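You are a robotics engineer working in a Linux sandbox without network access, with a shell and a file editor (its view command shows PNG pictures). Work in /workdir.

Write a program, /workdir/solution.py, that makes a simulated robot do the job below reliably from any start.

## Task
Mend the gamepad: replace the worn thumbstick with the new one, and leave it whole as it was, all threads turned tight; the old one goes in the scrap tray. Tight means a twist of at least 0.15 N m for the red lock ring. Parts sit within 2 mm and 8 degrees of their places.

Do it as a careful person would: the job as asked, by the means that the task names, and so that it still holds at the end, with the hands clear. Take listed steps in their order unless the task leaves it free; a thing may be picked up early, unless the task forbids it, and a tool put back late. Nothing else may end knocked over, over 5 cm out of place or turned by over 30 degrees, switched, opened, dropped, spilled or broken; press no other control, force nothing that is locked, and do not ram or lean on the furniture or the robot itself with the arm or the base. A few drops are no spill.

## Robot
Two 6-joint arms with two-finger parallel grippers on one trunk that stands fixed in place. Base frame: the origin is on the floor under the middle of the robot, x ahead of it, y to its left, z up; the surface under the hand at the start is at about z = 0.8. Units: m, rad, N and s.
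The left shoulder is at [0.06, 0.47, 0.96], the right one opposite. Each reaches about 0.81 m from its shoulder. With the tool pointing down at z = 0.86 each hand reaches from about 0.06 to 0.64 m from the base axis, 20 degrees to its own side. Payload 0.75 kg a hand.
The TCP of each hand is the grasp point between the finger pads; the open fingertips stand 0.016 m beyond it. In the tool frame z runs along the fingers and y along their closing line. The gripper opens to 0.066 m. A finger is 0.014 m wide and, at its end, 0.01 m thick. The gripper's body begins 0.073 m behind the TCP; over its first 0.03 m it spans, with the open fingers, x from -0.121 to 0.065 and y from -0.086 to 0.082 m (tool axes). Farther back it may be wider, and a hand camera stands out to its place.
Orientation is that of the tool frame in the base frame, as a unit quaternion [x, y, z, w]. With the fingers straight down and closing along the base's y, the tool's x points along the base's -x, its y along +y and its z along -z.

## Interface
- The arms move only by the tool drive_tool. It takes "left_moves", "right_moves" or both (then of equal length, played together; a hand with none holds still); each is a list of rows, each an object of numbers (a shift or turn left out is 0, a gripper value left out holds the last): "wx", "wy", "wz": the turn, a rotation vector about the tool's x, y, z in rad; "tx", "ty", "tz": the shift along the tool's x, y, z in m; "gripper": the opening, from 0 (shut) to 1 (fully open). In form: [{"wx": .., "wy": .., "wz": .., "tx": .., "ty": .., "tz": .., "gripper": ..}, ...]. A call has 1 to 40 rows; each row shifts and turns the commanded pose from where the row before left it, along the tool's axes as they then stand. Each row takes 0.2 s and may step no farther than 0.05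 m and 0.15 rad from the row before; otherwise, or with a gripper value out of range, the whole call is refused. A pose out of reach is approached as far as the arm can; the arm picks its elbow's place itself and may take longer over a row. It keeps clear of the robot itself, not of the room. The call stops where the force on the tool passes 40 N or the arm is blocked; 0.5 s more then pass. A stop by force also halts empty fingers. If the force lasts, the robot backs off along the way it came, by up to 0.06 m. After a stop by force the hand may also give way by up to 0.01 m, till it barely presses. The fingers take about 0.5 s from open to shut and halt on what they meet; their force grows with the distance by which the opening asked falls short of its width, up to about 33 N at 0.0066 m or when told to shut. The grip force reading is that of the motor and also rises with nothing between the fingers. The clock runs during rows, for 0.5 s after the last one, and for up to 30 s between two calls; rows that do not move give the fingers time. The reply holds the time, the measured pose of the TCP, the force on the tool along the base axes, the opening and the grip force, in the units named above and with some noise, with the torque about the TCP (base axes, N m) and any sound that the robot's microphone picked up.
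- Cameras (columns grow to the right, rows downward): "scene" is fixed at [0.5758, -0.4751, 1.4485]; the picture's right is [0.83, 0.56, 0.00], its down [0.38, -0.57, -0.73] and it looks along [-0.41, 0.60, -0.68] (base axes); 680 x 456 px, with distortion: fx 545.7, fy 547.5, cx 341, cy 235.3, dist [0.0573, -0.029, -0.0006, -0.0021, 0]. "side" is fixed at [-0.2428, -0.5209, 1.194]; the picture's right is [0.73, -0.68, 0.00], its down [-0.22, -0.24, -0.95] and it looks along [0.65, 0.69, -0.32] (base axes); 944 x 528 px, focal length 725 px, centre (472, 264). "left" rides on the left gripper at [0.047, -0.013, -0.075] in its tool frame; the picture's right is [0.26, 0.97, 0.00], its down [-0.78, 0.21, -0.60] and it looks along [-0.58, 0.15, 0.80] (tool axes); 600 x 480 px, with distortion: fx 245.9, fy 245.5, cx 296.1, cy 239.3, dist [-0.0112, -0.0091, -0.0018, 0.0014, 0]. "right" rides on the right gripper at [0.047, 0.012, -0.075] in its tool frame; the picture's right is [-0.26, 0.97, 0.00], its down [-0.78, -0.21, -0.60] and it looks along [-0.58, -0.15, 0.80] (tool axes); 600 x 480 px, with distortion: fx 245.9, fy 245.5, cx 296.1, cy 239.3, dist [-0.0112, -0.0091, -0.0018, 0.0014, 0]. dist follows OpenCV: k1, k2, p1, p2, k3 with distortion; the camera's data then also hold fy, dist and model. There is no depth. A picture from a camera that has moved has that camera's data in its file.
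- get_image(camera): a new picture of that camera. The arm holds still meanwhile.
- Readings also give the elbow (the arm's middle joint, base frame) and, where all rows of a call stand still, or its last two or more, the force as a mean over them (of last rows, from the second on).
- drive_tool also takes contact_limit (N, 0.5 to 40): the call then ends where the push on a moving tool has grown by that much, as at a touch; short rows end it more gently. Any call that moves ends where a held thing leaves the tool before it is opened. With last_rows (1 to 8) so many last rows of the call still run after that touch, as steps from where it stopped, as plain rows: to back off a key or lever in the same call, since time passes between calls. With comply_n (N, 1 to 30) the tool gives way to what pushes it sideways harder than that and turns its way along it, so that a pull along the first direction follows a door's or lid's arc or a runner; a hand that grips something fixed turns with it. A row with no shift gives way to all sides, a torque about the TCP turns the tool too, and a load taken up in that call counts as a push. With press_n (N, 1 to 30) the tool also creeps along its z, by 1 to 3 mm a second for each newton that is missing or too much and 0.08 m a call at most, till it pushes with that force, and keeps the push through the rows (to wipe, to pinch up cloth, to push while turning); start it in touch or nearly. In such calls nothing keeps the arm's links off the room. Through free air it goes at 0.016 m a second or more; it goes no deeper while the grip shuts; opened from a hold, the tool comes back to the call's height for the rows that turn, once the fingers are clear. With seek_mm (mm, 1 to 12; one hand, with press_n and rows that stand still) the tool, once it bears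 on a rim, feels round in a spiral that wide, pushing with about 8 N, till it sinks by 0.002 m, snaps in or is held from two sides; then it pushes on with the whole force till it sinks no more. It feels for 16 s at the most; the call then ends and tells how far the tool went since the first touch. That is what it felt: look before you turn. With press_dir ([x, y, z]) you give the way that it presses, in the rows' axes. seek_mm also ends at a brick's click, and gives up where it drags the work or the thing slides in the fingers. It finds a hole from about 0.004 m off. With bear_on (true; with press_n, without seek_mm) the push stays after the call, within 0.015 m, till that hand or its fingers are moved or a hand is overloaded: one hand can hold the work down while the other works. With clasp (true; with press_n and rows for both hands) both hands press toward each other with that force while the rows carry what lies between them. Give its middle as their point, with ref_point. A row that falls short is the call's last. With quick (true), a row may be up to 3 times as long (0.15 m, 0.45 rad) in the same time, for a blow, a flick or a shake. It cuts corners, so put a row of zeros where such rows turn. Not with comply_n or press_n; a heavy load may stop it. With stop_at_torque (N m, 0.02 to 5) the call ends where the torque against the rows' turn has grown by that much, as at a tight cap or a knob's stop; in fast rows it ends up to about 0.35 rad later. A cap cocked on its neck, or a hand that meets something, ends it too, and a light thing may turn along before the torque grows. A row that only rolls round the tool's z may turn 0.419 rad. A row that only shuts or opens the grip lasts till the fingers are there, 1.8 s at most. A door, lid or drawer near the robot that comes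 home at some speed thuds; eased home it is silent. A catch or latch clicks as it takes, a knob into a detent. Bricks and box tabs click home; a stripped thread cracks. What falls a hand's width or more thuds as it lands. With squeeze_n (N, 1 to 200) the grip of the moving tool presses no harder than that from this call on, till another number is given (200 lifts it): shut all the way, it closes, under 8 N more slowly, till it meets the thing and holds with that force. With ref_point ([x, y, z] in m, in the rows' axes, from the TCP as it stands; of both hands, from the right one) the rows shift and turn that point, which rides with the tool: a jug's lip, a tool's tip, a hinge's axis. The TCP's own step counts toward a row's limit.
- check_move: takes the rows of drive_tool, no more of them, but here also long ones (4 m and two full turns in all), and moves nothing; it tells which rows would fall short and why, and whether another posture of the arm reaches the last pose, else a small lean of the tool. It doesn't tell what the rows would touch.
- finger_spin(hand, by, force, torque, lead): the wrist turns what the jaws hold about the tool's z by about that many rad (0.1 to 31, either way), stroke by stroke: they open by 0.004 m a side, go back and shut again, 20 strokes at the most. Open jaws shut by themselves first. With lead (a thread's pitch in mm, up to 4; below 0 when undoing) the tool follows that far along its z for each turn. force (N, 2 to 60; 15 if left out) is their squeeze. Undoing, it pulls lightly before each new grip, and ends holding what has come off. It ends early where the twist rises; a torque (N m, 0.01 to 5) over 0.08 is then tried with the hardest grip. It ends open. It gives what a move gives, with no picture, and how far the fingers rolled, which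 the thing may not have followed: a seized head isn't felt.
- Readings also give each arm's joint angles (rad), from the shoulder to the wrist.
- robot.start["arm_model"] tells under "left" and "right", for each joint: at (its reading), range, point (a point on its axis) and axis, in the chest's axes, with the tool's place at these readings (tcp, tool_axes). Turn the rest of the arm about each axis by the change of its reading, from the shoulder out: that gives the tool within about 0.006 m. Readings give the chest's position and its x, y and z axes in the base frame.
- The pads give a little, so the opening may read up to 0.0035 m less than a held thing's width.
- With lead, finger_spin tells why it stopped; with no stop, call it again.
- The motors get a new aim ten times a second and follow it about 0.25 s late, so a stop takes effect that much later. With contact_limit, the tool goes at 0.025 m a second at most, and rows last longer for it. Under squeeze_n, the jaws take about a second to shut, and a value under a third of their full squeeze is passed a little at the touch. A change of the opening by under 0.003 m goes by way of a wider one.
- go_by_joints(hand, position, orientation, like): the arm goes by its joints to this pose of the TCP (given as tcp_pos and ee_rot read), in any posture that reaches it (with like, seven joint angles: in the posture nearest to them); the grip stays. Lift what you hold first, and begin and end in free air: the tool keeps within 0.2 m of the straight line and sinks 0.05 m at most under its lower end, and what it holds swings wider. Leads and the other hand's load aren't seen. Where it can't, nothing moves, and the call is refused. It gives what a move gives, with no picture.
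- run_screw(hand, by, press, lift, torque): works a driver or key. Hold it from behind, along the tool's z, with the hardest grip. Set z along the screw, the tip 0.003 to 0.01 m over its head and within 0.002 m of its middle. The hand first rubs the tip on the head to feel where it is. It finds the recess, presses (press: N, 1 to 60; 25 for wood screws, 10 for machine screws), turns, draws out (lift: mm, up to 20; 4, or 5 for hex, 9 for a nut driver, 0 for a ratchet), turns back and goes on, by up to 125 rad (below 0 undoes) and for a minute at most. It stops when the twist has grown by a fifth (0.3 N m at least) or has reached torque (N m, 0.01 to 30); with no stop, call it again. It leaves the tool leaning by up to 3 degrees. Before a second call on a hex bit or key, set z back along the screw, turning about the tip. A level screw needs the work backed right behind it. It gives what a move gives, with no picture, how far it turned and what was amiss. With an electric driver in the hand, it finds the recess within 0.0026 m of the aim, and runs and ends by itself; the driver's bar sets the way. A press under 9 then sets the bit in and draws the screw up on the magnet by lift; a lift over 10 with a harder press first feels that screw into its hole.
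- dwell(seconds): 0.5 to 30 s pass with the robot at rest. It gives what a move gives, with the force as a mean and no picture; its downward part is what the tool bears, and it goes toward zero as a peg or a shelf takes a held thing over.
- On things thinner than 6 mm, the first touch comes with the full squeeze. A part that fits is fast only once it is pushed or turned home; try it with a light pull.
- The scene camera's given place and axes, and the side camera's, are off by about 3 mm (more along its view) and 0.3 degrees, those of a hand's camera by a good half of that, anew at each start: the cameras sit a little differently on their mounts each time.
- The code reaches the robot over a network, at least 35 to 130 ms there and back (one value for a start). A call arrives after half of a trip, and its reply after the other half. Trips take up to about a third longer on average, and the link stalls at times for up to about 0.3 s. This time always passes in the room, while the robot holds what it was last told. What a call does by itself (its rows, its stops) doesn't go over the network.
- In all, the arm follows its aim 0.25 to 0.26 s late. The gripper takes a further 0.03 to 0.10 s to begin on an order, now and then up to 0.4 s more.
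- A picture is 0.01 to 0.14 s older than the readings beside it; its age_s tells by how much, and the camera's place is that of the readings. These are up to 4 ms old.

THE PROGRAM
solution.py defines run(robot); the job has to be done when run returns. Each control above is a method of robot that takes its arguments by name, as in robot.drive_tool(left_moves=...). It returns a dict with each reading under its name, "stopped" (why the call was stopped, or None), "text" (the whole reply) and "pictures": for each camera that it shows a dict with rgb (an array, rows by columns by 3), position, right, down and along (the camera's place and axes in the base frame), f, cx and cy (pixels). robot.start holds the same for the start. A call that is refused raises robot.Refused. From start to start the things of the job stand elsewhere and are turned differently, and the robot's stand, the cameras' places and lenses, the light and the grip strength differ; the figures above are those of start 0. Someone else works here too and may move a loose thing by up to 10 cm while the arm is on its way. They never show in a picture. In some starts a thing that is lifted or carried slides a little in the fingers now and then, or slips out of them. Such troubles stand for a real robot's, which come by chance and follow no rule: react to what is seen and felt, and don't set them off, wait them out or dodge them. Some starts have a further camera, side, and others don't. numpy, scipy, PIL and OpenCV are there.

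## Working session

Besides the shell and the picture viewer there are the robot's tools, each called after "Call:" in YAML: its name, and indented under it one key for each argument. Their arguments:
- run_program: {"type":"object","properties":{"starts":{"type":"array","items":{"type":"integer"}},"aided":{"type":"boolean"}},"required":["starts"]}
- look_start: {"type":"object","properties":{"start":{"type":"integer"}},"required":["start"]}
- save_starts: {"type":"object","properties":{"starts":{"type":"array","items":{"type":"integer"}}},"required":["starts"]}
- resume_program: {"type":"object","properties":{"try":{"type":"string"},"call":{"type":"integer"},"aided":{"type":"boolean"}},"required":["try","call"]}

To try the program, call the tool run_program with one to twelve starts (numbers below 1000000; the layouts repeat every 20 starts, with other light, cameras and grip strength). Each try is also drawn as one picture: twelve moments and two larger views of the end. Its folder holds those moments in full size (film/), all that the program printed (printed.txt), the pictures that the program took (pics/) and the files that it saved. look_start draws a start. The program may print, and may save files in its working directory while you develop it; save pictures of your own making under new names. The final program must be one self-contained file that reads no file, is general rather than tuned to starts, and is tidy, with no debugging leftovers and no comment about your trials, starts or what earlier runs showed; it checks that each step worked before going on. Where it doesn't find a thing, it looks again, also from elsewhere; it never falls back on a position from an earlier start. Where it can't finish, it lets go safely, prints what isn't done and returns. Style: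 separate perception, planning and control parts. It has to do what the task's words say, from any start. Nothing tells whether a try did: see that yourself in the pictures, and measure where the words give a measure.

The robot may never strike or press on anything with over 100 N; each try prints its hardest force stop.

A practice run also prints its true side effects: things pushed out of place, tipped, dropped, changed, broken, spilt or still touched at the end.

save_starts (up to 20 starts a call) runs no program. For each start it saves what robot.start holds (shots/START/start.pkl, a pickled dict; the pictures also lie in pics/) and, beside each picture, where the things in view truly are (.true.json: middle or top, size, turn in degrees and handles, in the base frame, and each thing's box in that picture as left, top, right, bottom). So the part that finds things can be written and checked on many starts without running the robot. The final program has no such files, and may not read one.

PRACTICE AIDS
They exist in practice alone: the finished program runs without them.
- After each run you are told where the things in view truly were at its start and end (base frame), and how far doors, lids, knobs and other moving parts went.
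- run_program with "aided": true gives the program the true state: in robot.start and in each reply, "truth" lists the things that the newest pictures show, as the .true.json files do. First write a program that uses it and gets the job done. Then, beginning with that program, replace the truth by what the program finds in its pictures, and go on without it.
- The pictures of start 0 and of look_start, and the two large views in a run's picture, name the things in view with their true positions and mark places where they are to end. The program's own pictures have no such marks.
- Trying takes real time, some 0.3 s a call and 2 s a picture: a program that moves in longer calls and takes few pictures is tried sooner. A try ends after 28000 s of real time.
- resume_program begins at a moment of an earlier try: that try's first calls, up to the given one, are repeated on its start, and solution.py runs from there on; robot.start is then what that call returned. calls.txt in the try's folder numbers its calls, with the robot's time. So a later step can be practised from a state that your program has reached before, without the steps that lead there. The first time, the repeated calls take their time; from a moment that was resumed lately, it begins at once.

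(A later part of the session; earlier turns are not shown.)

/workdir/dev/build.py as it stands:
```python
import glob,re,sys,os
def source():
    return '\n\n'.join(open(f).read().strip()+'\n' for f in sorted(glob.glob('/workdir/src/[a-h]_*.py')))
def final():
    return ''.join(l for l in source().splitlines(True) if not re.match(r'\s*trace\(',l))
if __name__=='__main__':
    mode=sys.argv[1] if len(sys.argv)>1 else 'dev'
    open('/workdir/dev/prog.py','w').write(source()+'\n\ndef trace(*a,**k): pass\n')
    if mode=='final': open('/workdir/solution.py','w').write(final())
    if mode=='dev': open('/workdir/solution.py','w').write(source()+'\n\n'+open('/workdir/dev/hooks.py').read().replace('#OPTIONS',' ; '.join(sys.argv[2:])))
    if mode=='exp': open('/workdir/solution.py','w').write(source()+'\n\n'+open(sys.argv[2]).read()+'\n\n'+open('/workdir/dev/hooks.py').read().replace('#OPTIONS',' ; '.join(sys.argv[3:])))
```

```bash
cd /workdir; cat src/g_skills.py
```

```text
# ======================================================================================
# Skills: what the hands can do, guided by their cameras
# ======================================================================================

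# How a thing is brought down: the heights over its place at which it enters something narrow, how
# closely it is lined up there, the height it is steered to, and the one under which it has arrived.
Descent = namedtuple("Descent", "gates within aim arrived")
ONTO_TABLE = Descent((10.0,), 2.0, -10.0, 13.0)
HOVER = 2.7
DITHER = place(turn(Z, 2.4 * np.arange(10)), (1, 0, 0)) * np.r_[0, 0, np.linspace(0.9, 1.9, 8)][:, None]    # a spiral
ACROSS = np.array([np.pi, -np.pi]) / 2        # the spins with which the fingers close along a thing's x
STICK_LEANS = (0, 15, 30, 45, 55, 75, 90, 105, 120)
CAP_GRIPS = leaning_grips(STICK_WIDTH, circle(4), STICK_LEANS[:5], 36.0, 8.0, 0.0)
BODY_GRIPS = leaning_grips(STICK_WIDTH, circle(4), STICK_LEANS, 17.0, 0.0, 0.0, lift=3.7)     # clear of the well's rim
ROUGH_GRIPS = joined(BODY_GRIPS, leaning_grips(STICK_WIDTH, circle(4), STICK_LEANS, 14.5, 0.0, 0.2),
                     leaning_grips(STICK_WIDTH, circle(4), STICK_LEANS, 12.0, -2.0, 0.4),
                     leaning_grips(STICK_WIDTH, circle(8), STICK_LEANS, 36.5, 3.0, 1.0))
SEATED_COVER_GRIPS = upright_grips(2 * COVER_RADIUS, ACROSS, 4.5)
COVER_GRIPS = joined(SEATED_COVER_GRIPS, leaning_grips(2 * COVER_RADIUS, ACROSS, (20, 38), 7.5, 3.0, 2.0))
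COVER_RIM_GRIPS = rim_grips([turn(Z, end) @ frame((*WELL, 0)) @ turn(Z, way * DEG)
                             for end in circle(2) for way in range(-90, 91, 45)], COVER_RADIUS, COVER_HEIGHT)
RING_GRIPS = joined(upright_grips(2 * RING_RADIUS, circle(12), 3.0),
                    leaning_grips(2 * RING_RADIUS, circle(12), (20, 38), 5.8, 2.5, 2.0))
RING_RIM_GRIPS = rim_grips(turn(Z, circle(12)), RING_RADIUS, RING_HEIGHT)
STROKE = 96 * DEG         # as far as the fingers can go round the ring without meeting the trackball's retainer
RING_SPARE = 8.0
THREAD_TURNS = 2.1
TIGHT = 0.25              # N m, with a margin over what is asked


class Skills:
    def __init__(self, bench):
        self.bench, self.rig, self.pad, self.ring = bench, bench.rig, bench.pad, bench.ring
        self.wound, self.resisting = THREAD_TURNS, False      # the ring's turns on its thread, and whether it ran up
        self.shunned = []                                     # poses of a hand that were blocked or gave no view

    @property
    def worker(self):
        """The arm that does what needs an upright hand over the thumbstick's well."""
        return self.bench.nearest(place(self.pad.pose, (*WELL, 0)))

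    def grips(self, thing, to_seat=False):
        """The sets of grips for a thing: to set it in, to take it off its seat, or else just to move it."""
        if thing is self.ring:
            setting, taking, moving = [RING_GRIPS], [RING_GRIPS], [RING_GRIPS, RING_RIM_GRIPS]
        elif thing is self.bench.cover:
            setting, taking, moving = [COVER_GRIPS], [SEATED_COVER_GRIPS], [COVER_GRIPS, COVER_RIM_GRIPS]
        else:
            setting, taking, moving = [seen_from_aside(BODY_GRIPS)], [CAP_GRIPS], [ROUGH_GRIPS]
        return setting if to_seat else taking if self.bench.rests_at_seat(thing) else moving

    # ---- picking up

    def plan(self, thing, places, costs, surcharges, to_seat=False):
        """The arm, the set of grips and the number in it that best suit where a thing is and where it may go.

        surcharges holds for each arm a further cost of its grips. Only to move a thing aside may the
        fingers brush others.
        """
        least_bend, offers = FIRM_BEND if to_seat else LEAST_BEND, []
        resting = raised(thing.pose, max(0, -place(thing.pose, thing.points)[:, Z].min()))
        self.bench.furnish(thing)
        for (arm, surcharge), grips in product(surcharges.items(), self.grips(thing, to_seat)):
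            takes, opening = resting @ grips.poses, grips.width + SPARE
            own = arm.rating(takes, opening, -2 if self.bench.rests_at_seat(thing) else 0)
            if not to_seat:
                own = np.minimum(own, 6 + arm.rating(takes, opening, -4))
            own += grips.costs + surcharge + 5 * repeats(takes, self.shunned)
            for number in np.argsort(own)[:min(10, np.isfinite(own).sum())]:
                puts = places @ grips.poses[number]
                cost = arm.cheapest(puts, costs + own[number], takes[number], opening, -2, least_bend, alone=True)[0]
                offers.append((cost + arm.detour(takes[number], arm.pose), arm, grips, number))
        self.bench.furnish()
        cost, arm, grips, number = min(offers, key=lambda offer: offer[0], default=(np.inf, None, None, None))
        if np.isinf(cost):
            raise Awkward(f"no hand can take the {thing.name} to its place")
        trace("note", "plan", thing.name, arm.side, cost, grips.width, thing.pose @ grips.poses[number])
        return arm, grips, number

    def take_hold(self, arm, thing, pose, width, spare=SPARE):
        """Brings the open fingers down to a pose about a thing, looking twice on the way, and shuts them."""
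        watched, grip = self.pad if self.bench.rests_at_seat(thing) else thing, inv(thing.pose) @ pose
        arm.set_opening(FULL_OPENING if watched is thing else width + spare)
        arm.travel(arm.above(pose, 35))
        self.bench.sight(arm, watched)
        arm.settle(raised(thing.pose @ grip, 22), 1.5)
        self.bench.sight(arm, watched)
        pose = thing.pose @ grip
        arm.set_opening(width + spare)
        arm.settle(raised(pose, 12), 1.0)
        if not arm.steer(pose) and arm.miss(pose)[Z] < -2:
            self.shunned.append(pose)
            arm.rise()
            raise Awkward(f"something is in the way of the fingers at the {thing.name}")
        self.close_on(arm, thing, pose, width)

    @staticmethod
    def close_on(arm, thing, pose, width):
        """Shuts the fingers at a pose; a thing that they span gives way along their closing line."""
        arm.settle(pose, 0.8, 2)
        arm.grip(thing, width)
        if width > RIM_WIDTH:
            arm.held[Y, 3] -= place(arm.held, thing.middle)[Y]
        trace("truth", thing.name)

    def fetch(self, thing, places, costs, to_seat=False):
        """The arm that holds a thing, after picking it up if need be."""
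        arm = self.rig.holder(thing)
        if arm is None:
            arm, grips, number = self.plan(thing, places, costs, dict.fromkeys(self.rig.arms, 0.0), to_seat)
            self.rig.other(arm).park()
            self.take_hold(arm, thing, thing.pose @ grips.poses[number], grips.width)
            self.bench.furnish()
            arm.line(raised(arm.pose, 20), pace=3)
            arm.rise()
        return arm

    def draw_out(self, arm, clear):
        """Lifts the held part off its seat, and on until it is so high; tells whether it left the gamepad behind."""
        part, start, pad_at_rest = arm.thing, arm.pose, self.pad.pose

        def measure():
            self.bench.sight(arm, self.pad)
            trace("note", "drawn", self.bench.offset(part)[1], "pad lifted", (self.pad.pose - pad_at_rest)[Z, 3])
            drawn, lifted = self.bench.offset(part)[1], (self.pad.pose - pad_at_rest)[Z, 3]
            return drawn, lifted > 2.5 + max(0, drawn) / 3

        def over_seat(level):
            return frame(place(self.pad.pose @ part.seat, level * UP), part.pose[:3, :3]) @ inv(arm.held)

        part.pose = arm.pose @ arm.held
        loosened = raised(start, np.clip(7.5 - self.bench.offset(part)[1], 2, 7))
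        for pull in (1, 10, 14):
            arm.line(loosened, force=pull, pace=2)
            height, pad_lifted = measure()
            if height > 5.5 or pad_lifted:
                break
        for _ in range(4):
            if 5 < height < clear - 2 and not pad_lifted:
                arm.settle(over_seat(height), 0.6, 2)
                arm.steer(over_seat(clear), way=1)
                height, pad_lifted = measure()
        if height < clear - 2 or pad_lifted:
            arm.line(start, force=0, pace=2)
            self.pad.pose = pad_at_rest
            return False
        self.bench.furnish()
        return True

    def help_for(self, puller, part, stances):
        """For each grip on a part, the costs of the stances in which the other hand could hold the gamepad down."""
        helper, grips = self.rig.other(puller), self.grips(part)[0]
        takes, poses = part.pose @ grips.poses, self.pad.pose @ stances
        costs = helper.effort(raised(poses, -15)) / 2 + 5 * repeats(poses, self.shunned)
        within = np.isfinite(costs)
        table = np.full((len(takes), len(poses)), np.inf)
        if within.any():
            costs[within] += helper.tightness(poses[within], 0, -4, alone=True)
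            for row, take in zip(table, takes):
                if np.isfinite(puller.effort(take)):
                    near = crowding(take, grips.width + SPARE, poses[within], 12 - self.rig.leeway)
                    row[within] = costs[within] + near
        return table

    def hold_down(self, arm, stance):
        """Leans on the gamepad's shell with the shut fingers."""
        trace("note", "hold", arm.side, stance)
        arm.set_opening(FULL_OPENING)
        arm.travel(arm.above(self.pad.pose @ stance))
        try:
            self.bench.sight(arm, self.pad)
        except Trouble:
            self.shunned.append(self.pad.pose @ stance)
            raise
        arm.set_opening(0)
        arm.press(self.pad.pose @ stance, 12)

    def pull_off(self, part, hold_points, places, costs, clear):
        """One hand holds the gamepad down while the other pulls a part out of it."""
        self.bench.furnish()
        stances = holding_stances(hold_points)
        helps = {arm: self.help_for(arm, part, stances) for arm in self.rig.arms}
        puller, grips, number = self.plan(part, places, costs, {arm: table.min(1) for arm, table in helps.items()})
        helper = self.rig.other(puller)
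        puller.park()
        self.hold_down(helper, stances[helps[puller][number].argmin()])
        try:
            self.take_hold(puller, part, part.pose @ grips.poses[number], grips.width)
            if not self.draw_out(puller, clear):
                puller.release()
                raise Trouble(f"the {part.name} did not come free")
        finally:
            helper.line(raised(backed(helper.pose, 12), 8), pace=4)
            helper.line(raised(backed(helper.pose, 50), 10))
            helper.park()
        puller.rise()

    # ---- putting down

    def line_up(self, arm, goal, gate, within, watched):
        """Hovers over a gate, looking and correcting until the held thing would pass it.

        A part that stays under the gate and lifts the gamepad has caught there, so it is not raised any further.
        """
        pad_at_rest = self.pad.pose
        for _ in range(5):
            arm.settle(frame(HOVER * arm.arc) @ goal(gate), within, pace=6)
            self.bench.sight(arm, *watched)
            if arm.miss(goal(gate))[Z] > 1 and (self.pad.pose - pad_at_rest)[Z, 3] > 1:
                trace("note", "PAD LIFTED")
                self.pad.pose = pad_at_rest
                break
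            trace("note", "aside", arm.aside(goal(gate)), arm.miss(goal(gate))[Z])
            if norm(arm.aside(goal(gate))) < 1.2 * within:
                break
        trace("truth", arm.thing.name)

    def put(self, arm, base, places, costs, descent):
        """Brings the held thing down at the best of some places, given on a base or else on the table."""
        watched, shift, height = [base] if base else [], np.zeros(3), np.inf

        def goal(level):
            return frame(shift + level * UP) @ (base.pose if base else np.eye(4)) @ places @ inv(arm.held)

        self.bench.sight(arm)
        self.bench.furnish()
        if not base:    # fingers that stand out under the thing meet the table before it does
            drops = np.clip(-place(goal(0), hand_points(arm.opening + SPARE))[..., Z].min(-1), 0, 12)
            places, costs = frame(drops[:, None] * UP) @ places, costs + drops / 4
        places = places[arm.choose(goal(descent.arrived if base else 1.0), costs, arm.opening + SPARE, -2)]
        arm.travel(arm.above(goal(0), descent.gates[0] + 13))
        self.bench.sight(arm, *watched)
        for shift in DITHER:
            for gate, below in zip(descent.gates, [gate + HOVER for gate in descent.gates[1:]] + [descent.aim]):
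                if gate < height + 3 and -arm.miss(goal(0))[Z] > descent.arrived:
                    self.line_up(arm, goal, gate, descent.within, watched)
                    if not arm.steer(frame(-2 * arm.arc) @ goal(gate), by_shoulder=True):
                        break
                if not arm.steer(goal(below)):
                    break
            self.bench.sight(arm, *watched)
            height = -arm.miss(goal(0))[Z]
            trace("note", "put", arm.thing.name, "height", height, arm.miss(goal(0)))
            trace("truth", arm.thing.name)
            if height < descent.arrived:
                return
        raise Awkward(f"the {arm.thing.name} stuck {height:.0f} mm over its place")

    @staticmethod
    def let_go(arm, lift=22):
        arm.release()
        arm.line(raised(arm.pose, lift), pace=6)

    def table_places(self, thing):
        """Free places on the table, with costs that tell how well the thing could get from there to its seat."""
        self.bench.furnish(thing)
        places, costs = self.rig.room.free_places(thing)
        grips = self.grips(thing, to_seat=True)[0]
        opening = grips.width + SPARE
        seats, onward = raised(self.pad.pose @ thing.seat, 7) @ turn(Z, circle(4)), np.full(len(places), 12.0)
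        for arm, (grip, cost) in product(self.rig.arms, zip(grips.poses, grips.costs)):
            at_seat = cost + arm.rating(seats @ grip, opening, -2, FIRM_BEND).min()
            open_ = onward > at_seat + 0.2
            at_place = arm.rating(places[open_] @ grip, opening, 2, ceiling=onward[open_] - at_seat)
            onward[open_] = np.minimum(onward[open_], at_seat + at_place)
        toppling = (slant(places) < 0.1) * (len(thing.rests) > 1)
        return places, costs + onward / 2 + toppling

    def set_aside(self, thing):
        """Lays a thing on a free part of the table."""
        places, costs = self.table_places(thing)
        arm = self.fetch(thing, places, costs)
        self.put(arm, None, places, costs, ONTO_TABLE)
        self.let_go(arm)
        self.bench.sight(arm, thing)
        self.bench.furnish()
        trace("truth", thing.name)
        arm.rise()

    def set_in(self, part, spins, descent):
        """Brings a part down on its seat, turned by one of spins(held), and lets go of it there."""
        try:
            seats = raised(self.pad.pose @ part.seat @ turn(Z, spins(np.eye(4))), descent.arrived)
            arm = self.fetch(part, seats, 0.0, to_seat=True)
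            self.put(arm, self.pad, part.seat @ turn(Z, spins(arm.held)), 0.0, descent)
        except Awkward:
            for arm in self.rig.arms:
                arm.rise()
            self.set_aside(part)
            raise
        self.let_go(arm, 28)
        self.inspect(arm, part)
        self.bench.furnish()
        arm.rise()
        if not self.bench.rests_at_seat(part):
            raise Trouble(f"the {part.name} did not stay on its seat")

    def inspect(self, arm, part):
        self.bench.sight(arm, self.pad, part)
        trace("note", "offset", *self.bench.offset(part))
        trace("truth", part.name)

    def push_home(self, part, point, force):
        """Presses on a point of a part with the shut fingers; returns its height over its seat, as felt and seen."""
        arm = self.worker
        self.rig.other(arm).park()
        stances = turn(Z, heading(self.pad.pose) + ACROSS) @ DOWN @ frame(-FINGERTIP)
        stance = stances[arm.choose(frame(place(part.pose, point) + 25 * UP) @ stances, 0.0, 0)]
        arm.set_opening(FULL_OPENING)
        arm.travel(arm.above(frame(place(part.pose, point)) @ stance, 20))
        self.inspect(arm, part)
        arm.set_opening(0)
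        arm.press(frame(place(part.pose, point)) @ stance, force)
        part.pose = raised(part.pose, place(arm.pose, FINGERTIP)[Z] - place(part.pose, point)[Z])
        felt = self.bench.offset(part)[1]
        trace("note", "pressed", *self.bench.offset(part))
        arm.line(raised(arm.pose, 20))
        arm.set_opening(FULL_OPENING)
        self.inspect(arm, part)
        arm.rise()
        return (felt + self.bench.offset(part)[1]) / 2

    def click_in(self, part, point, home):
        """Presses on a part, again and harder if it is nearly home; tells whether it has clicked into its seat.

        A click may go unheard, so a part also counts as home if the harder push leaves it under that height.
        """
        for force in (16, 24):
            height = self.push_home(part, point, force)
            if height < 1.5 if self.rig.latched else height > 4:
                break
        if self.rig.latched and height > 3:
            raise Trouble(f"the {part.name} has clicked, but stands {height:.0f} mm proud")
        return self.rig.latched or height < home

    # ---- turning

    def turning_grip(self, part, spins, tip_height, angle):
        """Of some upright grips over a part's seat, the one from which the wrist has most room to turn by an angle."""
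        poses = self.pad.pose @ part.seat @ upright_grips(0, spins, tip_height).poses
        return poses[abs(self.worker.wrist_at(poses) + angle / 2).argmin()]

    def quarter_turn(self, stick):
        """Turns a stick that stands in the well by its cap, till its next side faces the way that this one should."""
        arm = self.worker
        angle = np.pi / 2 + wrapped(heading(inv(self.pad.pose) @ stick.pose), np.pi / 2)
        self.rig.other(arm).park()
        grip = self.turning_grip(stick, circle(4), self.bench.offset(stick)[1] + 30, angle)
        self.take_hold(arm, stick, grip, STICK_WIDTH)
        arm.roll(angle)
        self.let_go(arm, 25)
        self.inspect(arm, stick)
        arm.rise()

    def grip_ring(self, angle):
        """Takes hold of the seated ring where a stroke by an angle begins."""
        def start():
            return self.turning_grip(self.ring, ACROSS + angle / 2, 3.5, angle)

        arm = self.worker
        if norm((start() - arm.pose)[:3, 3]) > 8:
            self.rig.other(arm).park()
            self.take_hold(arm, self.ring, start(), RING_GRIPS.width, RING_SPARE)
        else:
            arm.steer(start(), way=1, by_shoulder=True)
            arm.roll(arm.wrist_at(start()) - arm.wrist)
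            self.inspect(arm, self.ring)
            self.close_on(arm, self.ring, start(), RING_GRIPS.width)
        return arm

    def unscrew(self):
        """Undoes the ring until it must be free, then tries after each stroke whether it lifts off."""
        self.wound, self.resisting = np.clip(self.wound, 0, THREAD_TURNS), False
        while self.wound > -1.5:
            arm = self.grip_ring(-STROKE)
            self.wound -= STROKE / TURN
            free = self.wound < -0.35
            arm.roll(-STROKE, force=2.0 * free)
            if free and self.draw_out(arm, 23):
                return arm.rise()
            arm.release(RING_SPARE)
        raise Trouble("the lock ring does not come off")

    def screw_on(self):
        """Turns the ring clockwise until it resists, then tries its twist with a fresh grip.

        Tells whether it is tight and home: a ring that resists before it has had its turns is cocked.
        """
        arm, tight = self.worker, False
        while not tight and self.wound < THREAD_TURNS + 2.2:
            start = self.grip_ring(STROKE).wrist
            if self.resisting:
                tight = self.resisting = arm.wring(TIGHT)
            else:
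                self.resisting = not arm.rolls_freely(STROKE, -3.0)
            self.wound += (arm.wrist - start) / TURN
            trace("note", "wound", self.wound)
            trace("truth", self.ring.name)
            arm.release(RING_SPARE)
        arm.line(raised(arm.pose, 20), pace=6)
        self.inspect(arm, self.ring)
        arm.rise()
        return tight and self.wound > THREAD_TURNS - 0.3 and self.bench.offset(self.ring)[1] < 1.5
```

```bash
cd /workdir; cat src/h_job.py; cat src/f_bench.py
```

```text
# ======================================================================================
# The job
# ======================================================================================

STICK_DESCENT = Descent((12.4,), 0.5, 3.5, 9.0)           # the board enters the well
RING_DESCENT = Descent((18.4, 4.5), 0.6, 1.0, 4.0)        # the ring passes the stick's cap, then the well's wall
COVER_DESCENT = Descent((16.0, 8.5), 0.7, 0.0, 5.0)       # the cover passes the stick's cap, then the ring
INTO_TRAY = Descent((9.0,), 2.5, -3.0, 8.0)
TRIES = 9


class Job:
    """The steps of the repair card. Each goes on from whatever state an earlier try of it has left."""

    def __init__(self, robot):
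        self.rig = Rig(robot)
        self.bench = bench = Bench(self.rig)
        self.hands = Skills(bench)
        self.pad, self.cover, self.ring, self.worn, self.new = bench.pad, bench.cover, bench.ring, bench.worn, bench.new

    def lay_aside(self, part):
        if self.rig.holder(part) or part.pose[Z, 3] > 8 or slant(part.pose) > 8 * DEG:
            self.hands.set_aside(part)

    def remove_cover(self):
        self.bench.unmount(self.cover)
        if self.bench.rests_at_seat(self.cover):
            self.hands.pull_off(self.cover, HANDLES, *self.hands.table_places(self.cover), 20)
        self.lay_aside(self.cover)

    def remove_ring(self):
        self.bench.unmount(self.ring)
        if self.bench.rests_at_seat(self.ring):
            self.hands.unscrew()
        self.lay_aside(self.ring)

    def scrap_worn_stick(self):
        worn, tray = self.worn, self.bench.tray
        places, costs = tray_places(worn)
        in_tray = raised(tray.pose @ places, INTO_TRAY.arrived)
        self.bench.unmount(worn)
        if self.bench.rests_at_seat(worn):
            self.hands.pull_off(worn, WAIST + HANDLES[:1], in_tray, costs, 22)
        if not worn.lost:
            try:
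                arm = self.hands.fetch(worn, in_tray, costs)
                self.hands.put(arm, tray, places, costs, INTO_TRAY)
            except Awkward:
                self.hands.set_aside(worn)
                raise
            self.hands.let_go(arm, 45)
            worn.lost = True
        if not self.bench.tray_is_filled():
            self.bench.seek(worn)
            raise Trouble("the worn thumbstick is not in the tray")
        self.bench.loose.remove(worn)

    def plug_in_new_stick(self):
        """Which way the plug lies can't be seen from above: a stick that won't go in is given a quarter turn."""
        if not (self.rig.latched or self.bench.rests_at_seat(self.new)):
            self.hands.set_in(self.new, lambda held: circle(4), STICK_DESCENT)
        for number in range(4):
            if number:
                self.hands.quarter_turn(self.new)
            if self.hands.click_in(self.new, STICK_HEIGHT * UP, home=2.8):
                return self.bench.mount(self.new)
        self.hands.set_aside(self.new)
        raise Trouble("the new thumbstick does not go into its socket")

    def screw_ring_tight(self):
        if not self.bench.rests_at_seat(self.ring):
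            self.hands.wound = 0.0
            self.hands.set_in(self.ring, lambda held: ACROSS - heading(inv(held)), RING_DESCENT)
        if not self.hands.screw_on():
            self.hands.unscrew()
            raise Trouble("the lock ring did not run down its thread")
        self.bench.mount(self.ring)

    def press_cover_on(self):
        if not (self.rig.latched or self.bench.rests_at_seat(self.cover)):
            self.hands.set_in(self.cover, lambda held: np.zeros(1), COVER_DESCENT)
        if self.hands.click_in(self.cover, np.array([0, 2, COVER_HEIGHT]), home=0.7):
            return self.bench.mount(self.cover)
        if self.bench.offset(self.cover)[1] > 1.5:
            self.hands.set_aside(self.cover)
        raise Trouble("the cover did not click home")

    # ---- the whole

    def free_hands(self):
        """After trouble: opens the hands, unless they carry something through the air, and lifts them."""
        for arm in self.rig.arms:
            thing = arm.thing
            if arm.parked and not thing:
                continue
            arm.relax()
            if thing:
                thing.pose, thing.lost = arm.pose @ arm.held, arm.slipped
            if not thing or thing.lost or self.bench.is_at_seat(thing):
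                arm.release(RING_SPARE)
                self.bench.furnish()
            arm.rise()

    def find_lost(self):
        for thing in (self.pad, self.bench.tray, self.cover, self.ring, self.new):
            if thing.lost and thing not in self.bench.mounted:
                self.bench.seek(thing)

    def attempt(self, step):
        """Tries a step until it has worked; tells whether it has."""
        for number in range(TRIES):
            self.rig.leeway = np.clip(number - 1, 0, 4)
            try:
                if number:
                    self.free_hands()
                if step != self.bench.look_round:
                    self.find_lost()
                step()
                return True
            except Trouble as trouble:
                print(f"{title(step)}: {trouble}")
                trace("note", "TROUBLE", trouble)
        return False

    def leave(self):
        """Lays down whatever the hands still carry and takes them out of the way."""
        for arm in self.rig.arms:
            with suppress(Trouble):
                if arm.thing:
                    self.hands.set_aside(arm.thing)
            with suppress(Trouble):
                if arm.thing:
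                    arm.steer(raised(arm.pose, -200))
                    arm.release()
                arm.rise()
                arm.park()

    def run(self):
        steps = [self.bench.look_round, self.remove_cover, self.remove_ring, self.scrap_worn_stick,
                 self.plug_in_new_stick, self.screw_ring_tight, self.press_cover_on]
        while steps:
            trace("stage", steps[0].__name__)
            if not self.attempt(steps[0]):
                with suppress(Trouble):
                    self.free_hands()
                break
            steps.pop(0)
        trace("stage", "end")
        self.leave()
        print("Not done: " + ", ".join(map(title, steps)) + "." if steps else "The gamepad is mended.")


def title(step):
    return step.__name__.replace("_", " ")


def run(robot):
    job = Job(robot)
    trace("job", job)
    job.run()
# ======================================================================================
# Keeping track of the table
# ======================================================================================

WITHIN_REACH = np.array([400.0, 60.0, 800.0])     # the middle of the part of the table that is searched for the gamepad
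# From where each hand surveys the table: a point by the gamepad, the camera's bearing and elevation, the distance.
STATIONS = {"left": [((0, 80, 0), 90, 70, 230), ((0, 40, 0), 180, 70, 270),
                     ((30, 40, 0), 0, 75, 270), ((10, -30, 0), -90, 70, 190)],
            "right": [((0, -40, 0), -120, 60, 190), ((0, -150, 0), 180, 70, 270),
                      ((0, -170, 0), -90, 75, 240), ((0, -130, 0), 0, 75, 270)]}


class Bench:
    """What is known of the things on the table, and the looking that keeps it true."""

    def __init__(self, rig):
        self.rig = rig
        self.cover, self.ring, self.worn, self.new = make_parts()
        self.pad, self.tray, self.block, self.card = make_furniture(self.cover)
        self.fixture = fixture_solids(), np.eye(4)
        self.mounted, self.loose = [self.worn, self.ring, self.cover], [self.card, self.tray, self.new, self.block]

    def bodies(self, without=None):
        known = [self.pad] + [thing for thing in self.loose if not thing.lost]
        return [self.fixture] + [thing.body for thing in known if thing is not without]

    def furnish(self, without=None):
        """Brings the room up to date. The gamepad goes in a little low, since fingers work right over it."""
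        bodies = [thing.body for thing in self.loose if not (thing.lost or thing is without or self.rig.holder(thing))]
        self.rig.room.furnish([self.fixture, (self.pad.solids, raised(self.pad.pose, -4)), *bodies])

    def mount(self, part):
        """From now on a part counts as a piece of the gamepad, and its click no longer matters."""
        self.rig.heard = ""
        self.loose.remove(part)
        self.mounted.append(part)
        self.assemble()

    def unmount(self, part):
        if part in self.mounted:
            self.mounted.remove(part)
            self.loose.append(part)
            part.pose, part.lost = self.pad.pose @ part.seat, False
            self.assemble()

    def assemble(self):
        parts = [solid for part in self.mounted for solid in part.seated_solids()]
        self.pad.solids = shell_solids() + inner_solids() + parts

    def offset(self, part):
        """A part's distance from the axis of its seat, its height over the seat and its tilt."""
        local = inv(self.pad.pose @ part.seat) @ part.pose
        shift = place(local, part.middle) - part.middle
        return norm(shift[:2]), shift[2], slant(local)

    def is_at_seat(self, part):
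        aside, height, tilt = self.offset(part)
        return aside < 5 and height < 10 and tilt < 15 * DEG

    def rests_at_seat(self, part):
        return part.seat is not None and not part.lost and not self.rig.holder(part) and self.is_at_seat(part)

    # ---- the first look round

    def first_pictures(self):
        """The pictures of the start and, if those won't do, new ones with the arms out of the way."""
        pictures = self.rig.robot.start["pictures"]
        names = [name for name in ("scene", "side", "left", "right") if name in pictures]
        yield from (pictures[name] for name in names)
        for arm in self.rig.arms:
            arm.park()
        yield from (self.rig.robot.get_image(camera=name)["pictures"][name] for name in names)

    def locate_pad(self):
        """Finds the gamepad and lays the world frame under it; returns the view that showed it."""
        pad = self.pad
        for picture in self.first_pictures():
            view = View(picture, camera_pose(picture))
            pose = next(search([view], pad, WITHIN_REACH, pad.cue.stances, pad.cue.span))[1]
            found = fit([view], pad.solids, pose, (10, 10, 3, 0.01, 0.01, 0.2))
            if found.quality > 0.5:
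                base = inv(frame(found.pose[:3, 3]) @ turn(Z, heading(found.pose)))
                for arm in self.rig.arms:
                    arm.linkage.base = base
                view.pose, pad.lost = base @ view.pose, False
                return view
        raise Trouble("the gamepad was not found")

    def calibrate(self, arm):
        """Looks at the gamepad from the arm's stations to learn where the arm truly is; returns the views."""
        pad, shots, sightings = self.pad, [], []
        for station in STATIONS[arm.side]:
            view, pose = self.look(arm, *station), np.eye(4)
            if len(sightings) < 2:
                pose = next(search([view], pad, np.zeros(3), turn(Z, np.array([-0.12, 0, 0.12])), (48, 48, 0)))[1]
            found = settle_fit([view], pad.solids, pose, (15, 15, 15, 0.1, 0.1, 0.1), reach=10)
            shots.append((view, arm.q))
            if found.quality > CLEAR_FIT:
                sightings.append((arm.q, inv(found.pose) @ arm.pose))
                arm.linkage.calibrate(sightings)
                trace("note", arm.side, "pad", found.quality, untwist(found.pose) * np.repeat([1, 1e3], 3))
        if len(sightings) < 2:
            raise Trouble(f"the {arm.side} hand did not see the gamepad")
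        for view, q in shots:
            view.pose = arm.linkage.pose(q) @ arm.mount
            view.balance()
        arm.gains = np.median([view.gains * np.ones(3) for view, q in shots], 0)
        return [view for view, q in shots]

    def discover_all(self, views):
        """Looks for each loose thing in the views; one that another hid gets a second chance."""
        stick = self.new
        for thing in 2 * self.loose:
            plugged = thing is self.block and not stick.lost and slant(stick.pose) < 0.1 and stick.pose[Z, 3] > 2
            under_stick = frame(stick.pose[:3, 3] * (1, 1, 0)) @ turn(Z, heading(stick.pose))
            if thing.lost:
                self.discover(views, thing, np.zeros(3), 330, [under_stick] * bool(plugged))
        return not any(thing.lost for thing in self.loose)

    def look_round(self):
        first = self.locate_pad()
        first.balance()
        views = [first] + self.calibrate(self.rig.right) + self.calibrate(self.rig.left)
        self.assemble()
        if not self.discover_all(views):
            views += self.tour()
            self.discover_all(views)
        for thing in (self.tray, self.new):
            if thing.lost:
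                raise Trouble(f"the {thing.name} was not found")
        room = self.rig.room
        room.chart(bare_table(views, room.floor), self.bodies(), room.TALL if self.card.lost else room.SHORT)
        self.furnish()

    # ---- keeping track

    def approach(self, arm, point, bearing, elevation, distance):
        """Brings a hand's camera to where it sees a point from about the given direction."""
        self.rig.other(arm).park()
        if not arm.thing:
            arm.set_opening(FULL_OPENING)
        extra = np.repeat([0, 30, 60, 100], len(tool_poses(point)))
        poses = np.tile(tool_poses(point), (4, 1, 1)) @ frame(-(distance + extra)[:, None] * UP)
        toward = place(poses, arm.mount[:3, 3]) - point
        wish = place(turn(Z, bearing * DEG) @ turn(Y, -elevation * DEG), (1, 0, 0))
        off = np.arccos(np.clip(toward @ wish / norm(toward, axis=1), -1, 1))
        arm.travel(poses[arm.choose(poses, 2 * off + extra / 60, arm.opening, 10)])

    def look(self, arm, *station):
        self.approach(arm, *station)
        return arm.photograph()

    def tour(self):
        """Views of the whole table from other places than the first ones."""
        return [self.look(arm, point, bearing + 45, elevation, distance - 40)
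                for arm in self.rig.arms for point, bearing, elevation, distance in STATIONS[arm.side]]

    def nearest(self, point):
        """The arm whose shoulder is nearest to a point."""
        return min(self.rig.arms, key=lambda arm: norm(place(arm.linkage.base, arm.linkage.root[:3, 3]) - point))

    def discover(self, views, thing, centre, reach, guesses=()):
        pose = find(views, thing, centre, reach, self.bodies(thing), guesses)
        if pose is not None:
            thing.seen_at(pose)
        return pose is not None

    def seek(self, thing):
        """Looks for a lost thing about its last place, then all over the table."""
        centre = thing.pose[:3, 3] * (1, 1, 0)
        over_seat = thing.seat is not None and self.offset(thing)[0] < 15
        guesses = [thing.pose] + ([raised(self.pad.pose @ thing.seat, 2)] if over_seat else [])
        views = [self.look(self.nearest(centre), centre, bearing, 65, 140) for bearing in (90, 180, -90)]
        if not (self.discover(views, thing, centre, 140, guesses)
                or self.discover(views + self.tour(), thing, np.zeros(3), 330)):
            raise Trouble(f"the {thing.name} was not found")
        self.furnish()

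    def sight(self, arm, *things):
        """Takes a picture and finds in it anew what the hand holds and the given things."""
        if arm.slipped:
            raise Trouble(f"the {arm.thing.name} has slipped out of the fingers")
        view = arm.photograph()
        if arm.thing:
            arm.thing.pose = arm.pose @ arm.held
            fingertips = arm.pose @ frame(FINGERTIP)
            pose = refit(view, arm.thing, (3, 1, 3, 0.03, 0.12, 0.06), fingertips, self.bodies(arm.thing))
            if pose is not None:
                arm.thing.pose, arm.held = pose, inv(arm.pose) @ pose
        for thing in things:
            spread = (3, 3, 2, 0.02, 0.02, 0.06) if thing in (self.pad, self.tray) else (3, 3, 2, 0.04, 0.04, 0.15)
            pose = refit(view, thing, spread, frame(place(thing.pose, thing.middle)), self.bodies(thing))
            if pose is None:
                thing.lost = True
                raise Trouble(f"the {thing.name} is not seen where it was")
            riders = [part for part in self.loose if thing is self.pad and self.rests_at_seat(part)]
            for part in riders:
                part.pose = pose @ inv(thing.pose) @ part.pose
            thing.seen_at(pose)
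        return view

    def tray_is_filled(self):
        """Looks into the scrap tray, if need be from a second side."""
        centre = self.tray.pose[:3, 3]
        arm = self.nearest(centre)
        for bearing in (180, 90):
            self.approach(arm, centre, bearing, 80, 130)
            area = dull_area(self.sight(arm, self.tray), self.tray)
            trace("note", "tray area", area)
            if area > 120:
                return True
        return False
```

```bash
cd /workdir; python dev/build.py final; cp solution.py dev/final_050.py; wc -l solution.py; grep -n "trace\|open(\|pickle\|truth\|/workdir" solution.py | head; python dev/lint.py 120; python -c "import solution" && echo ok; grep -n "print(" solution.py; md5sum solution.py; sed -n 1,40p solution.py
```

```text
2104 solution.py
2104 lines; over 120: 0 over 130: 0
ok
2069:                print(f"{title(step)}: {trouble}")
2095:        print("Not done: " + ", ".join(map(title, steps)) + "." if steps else "The gamepad is mended.")
058584cd08175ce02ef68c2faa3f9ed3  solution.py
"""Replaces the worn thumbstick of a gamepad.

The parts of this file, each built on those before it:

    Geometry        poses as 4 x 4 matrices
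    Shapes          the things and the fingers as coloured convex solids
    Perception      finding those shapes in pictures and fitting their outlines
    Planning        the arms' kinematics, the grips and the free room on the table
    Control         moving the soft arms and the grippers
    Keeping track   what is known of the table, and the looking that keeps it true
    Skills          picking, placing, pulling, pressing and screwing
    The job         its steps, their checks and what is done when one fails

Lengths are in mm and angles in rad. The world frame lies on the table under the middle of
the gamepad's cover, wherever that is found, with y toward the thumbstick.
"""
from collections import namedtuple
from contextlib import suppress
from itertools import islice, product

import cv2
import numpy as np
from numpy.linalg import inv, norm
from scipy import ndimage
from scipy.optimize import least_squares
from scipy.spatial import ConvexHull, cKDTree
from scipy.spatial.transform import Rotation


class Trouble(Exception):
    """A step did not go as planned; the text says what was seen or felt."""


class Stopped(Trouble):
    """The robot ended a move early."""


class Awkward(Trouble):
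    """A thing can't be brought to its place as it lies, or as it is held."""
```

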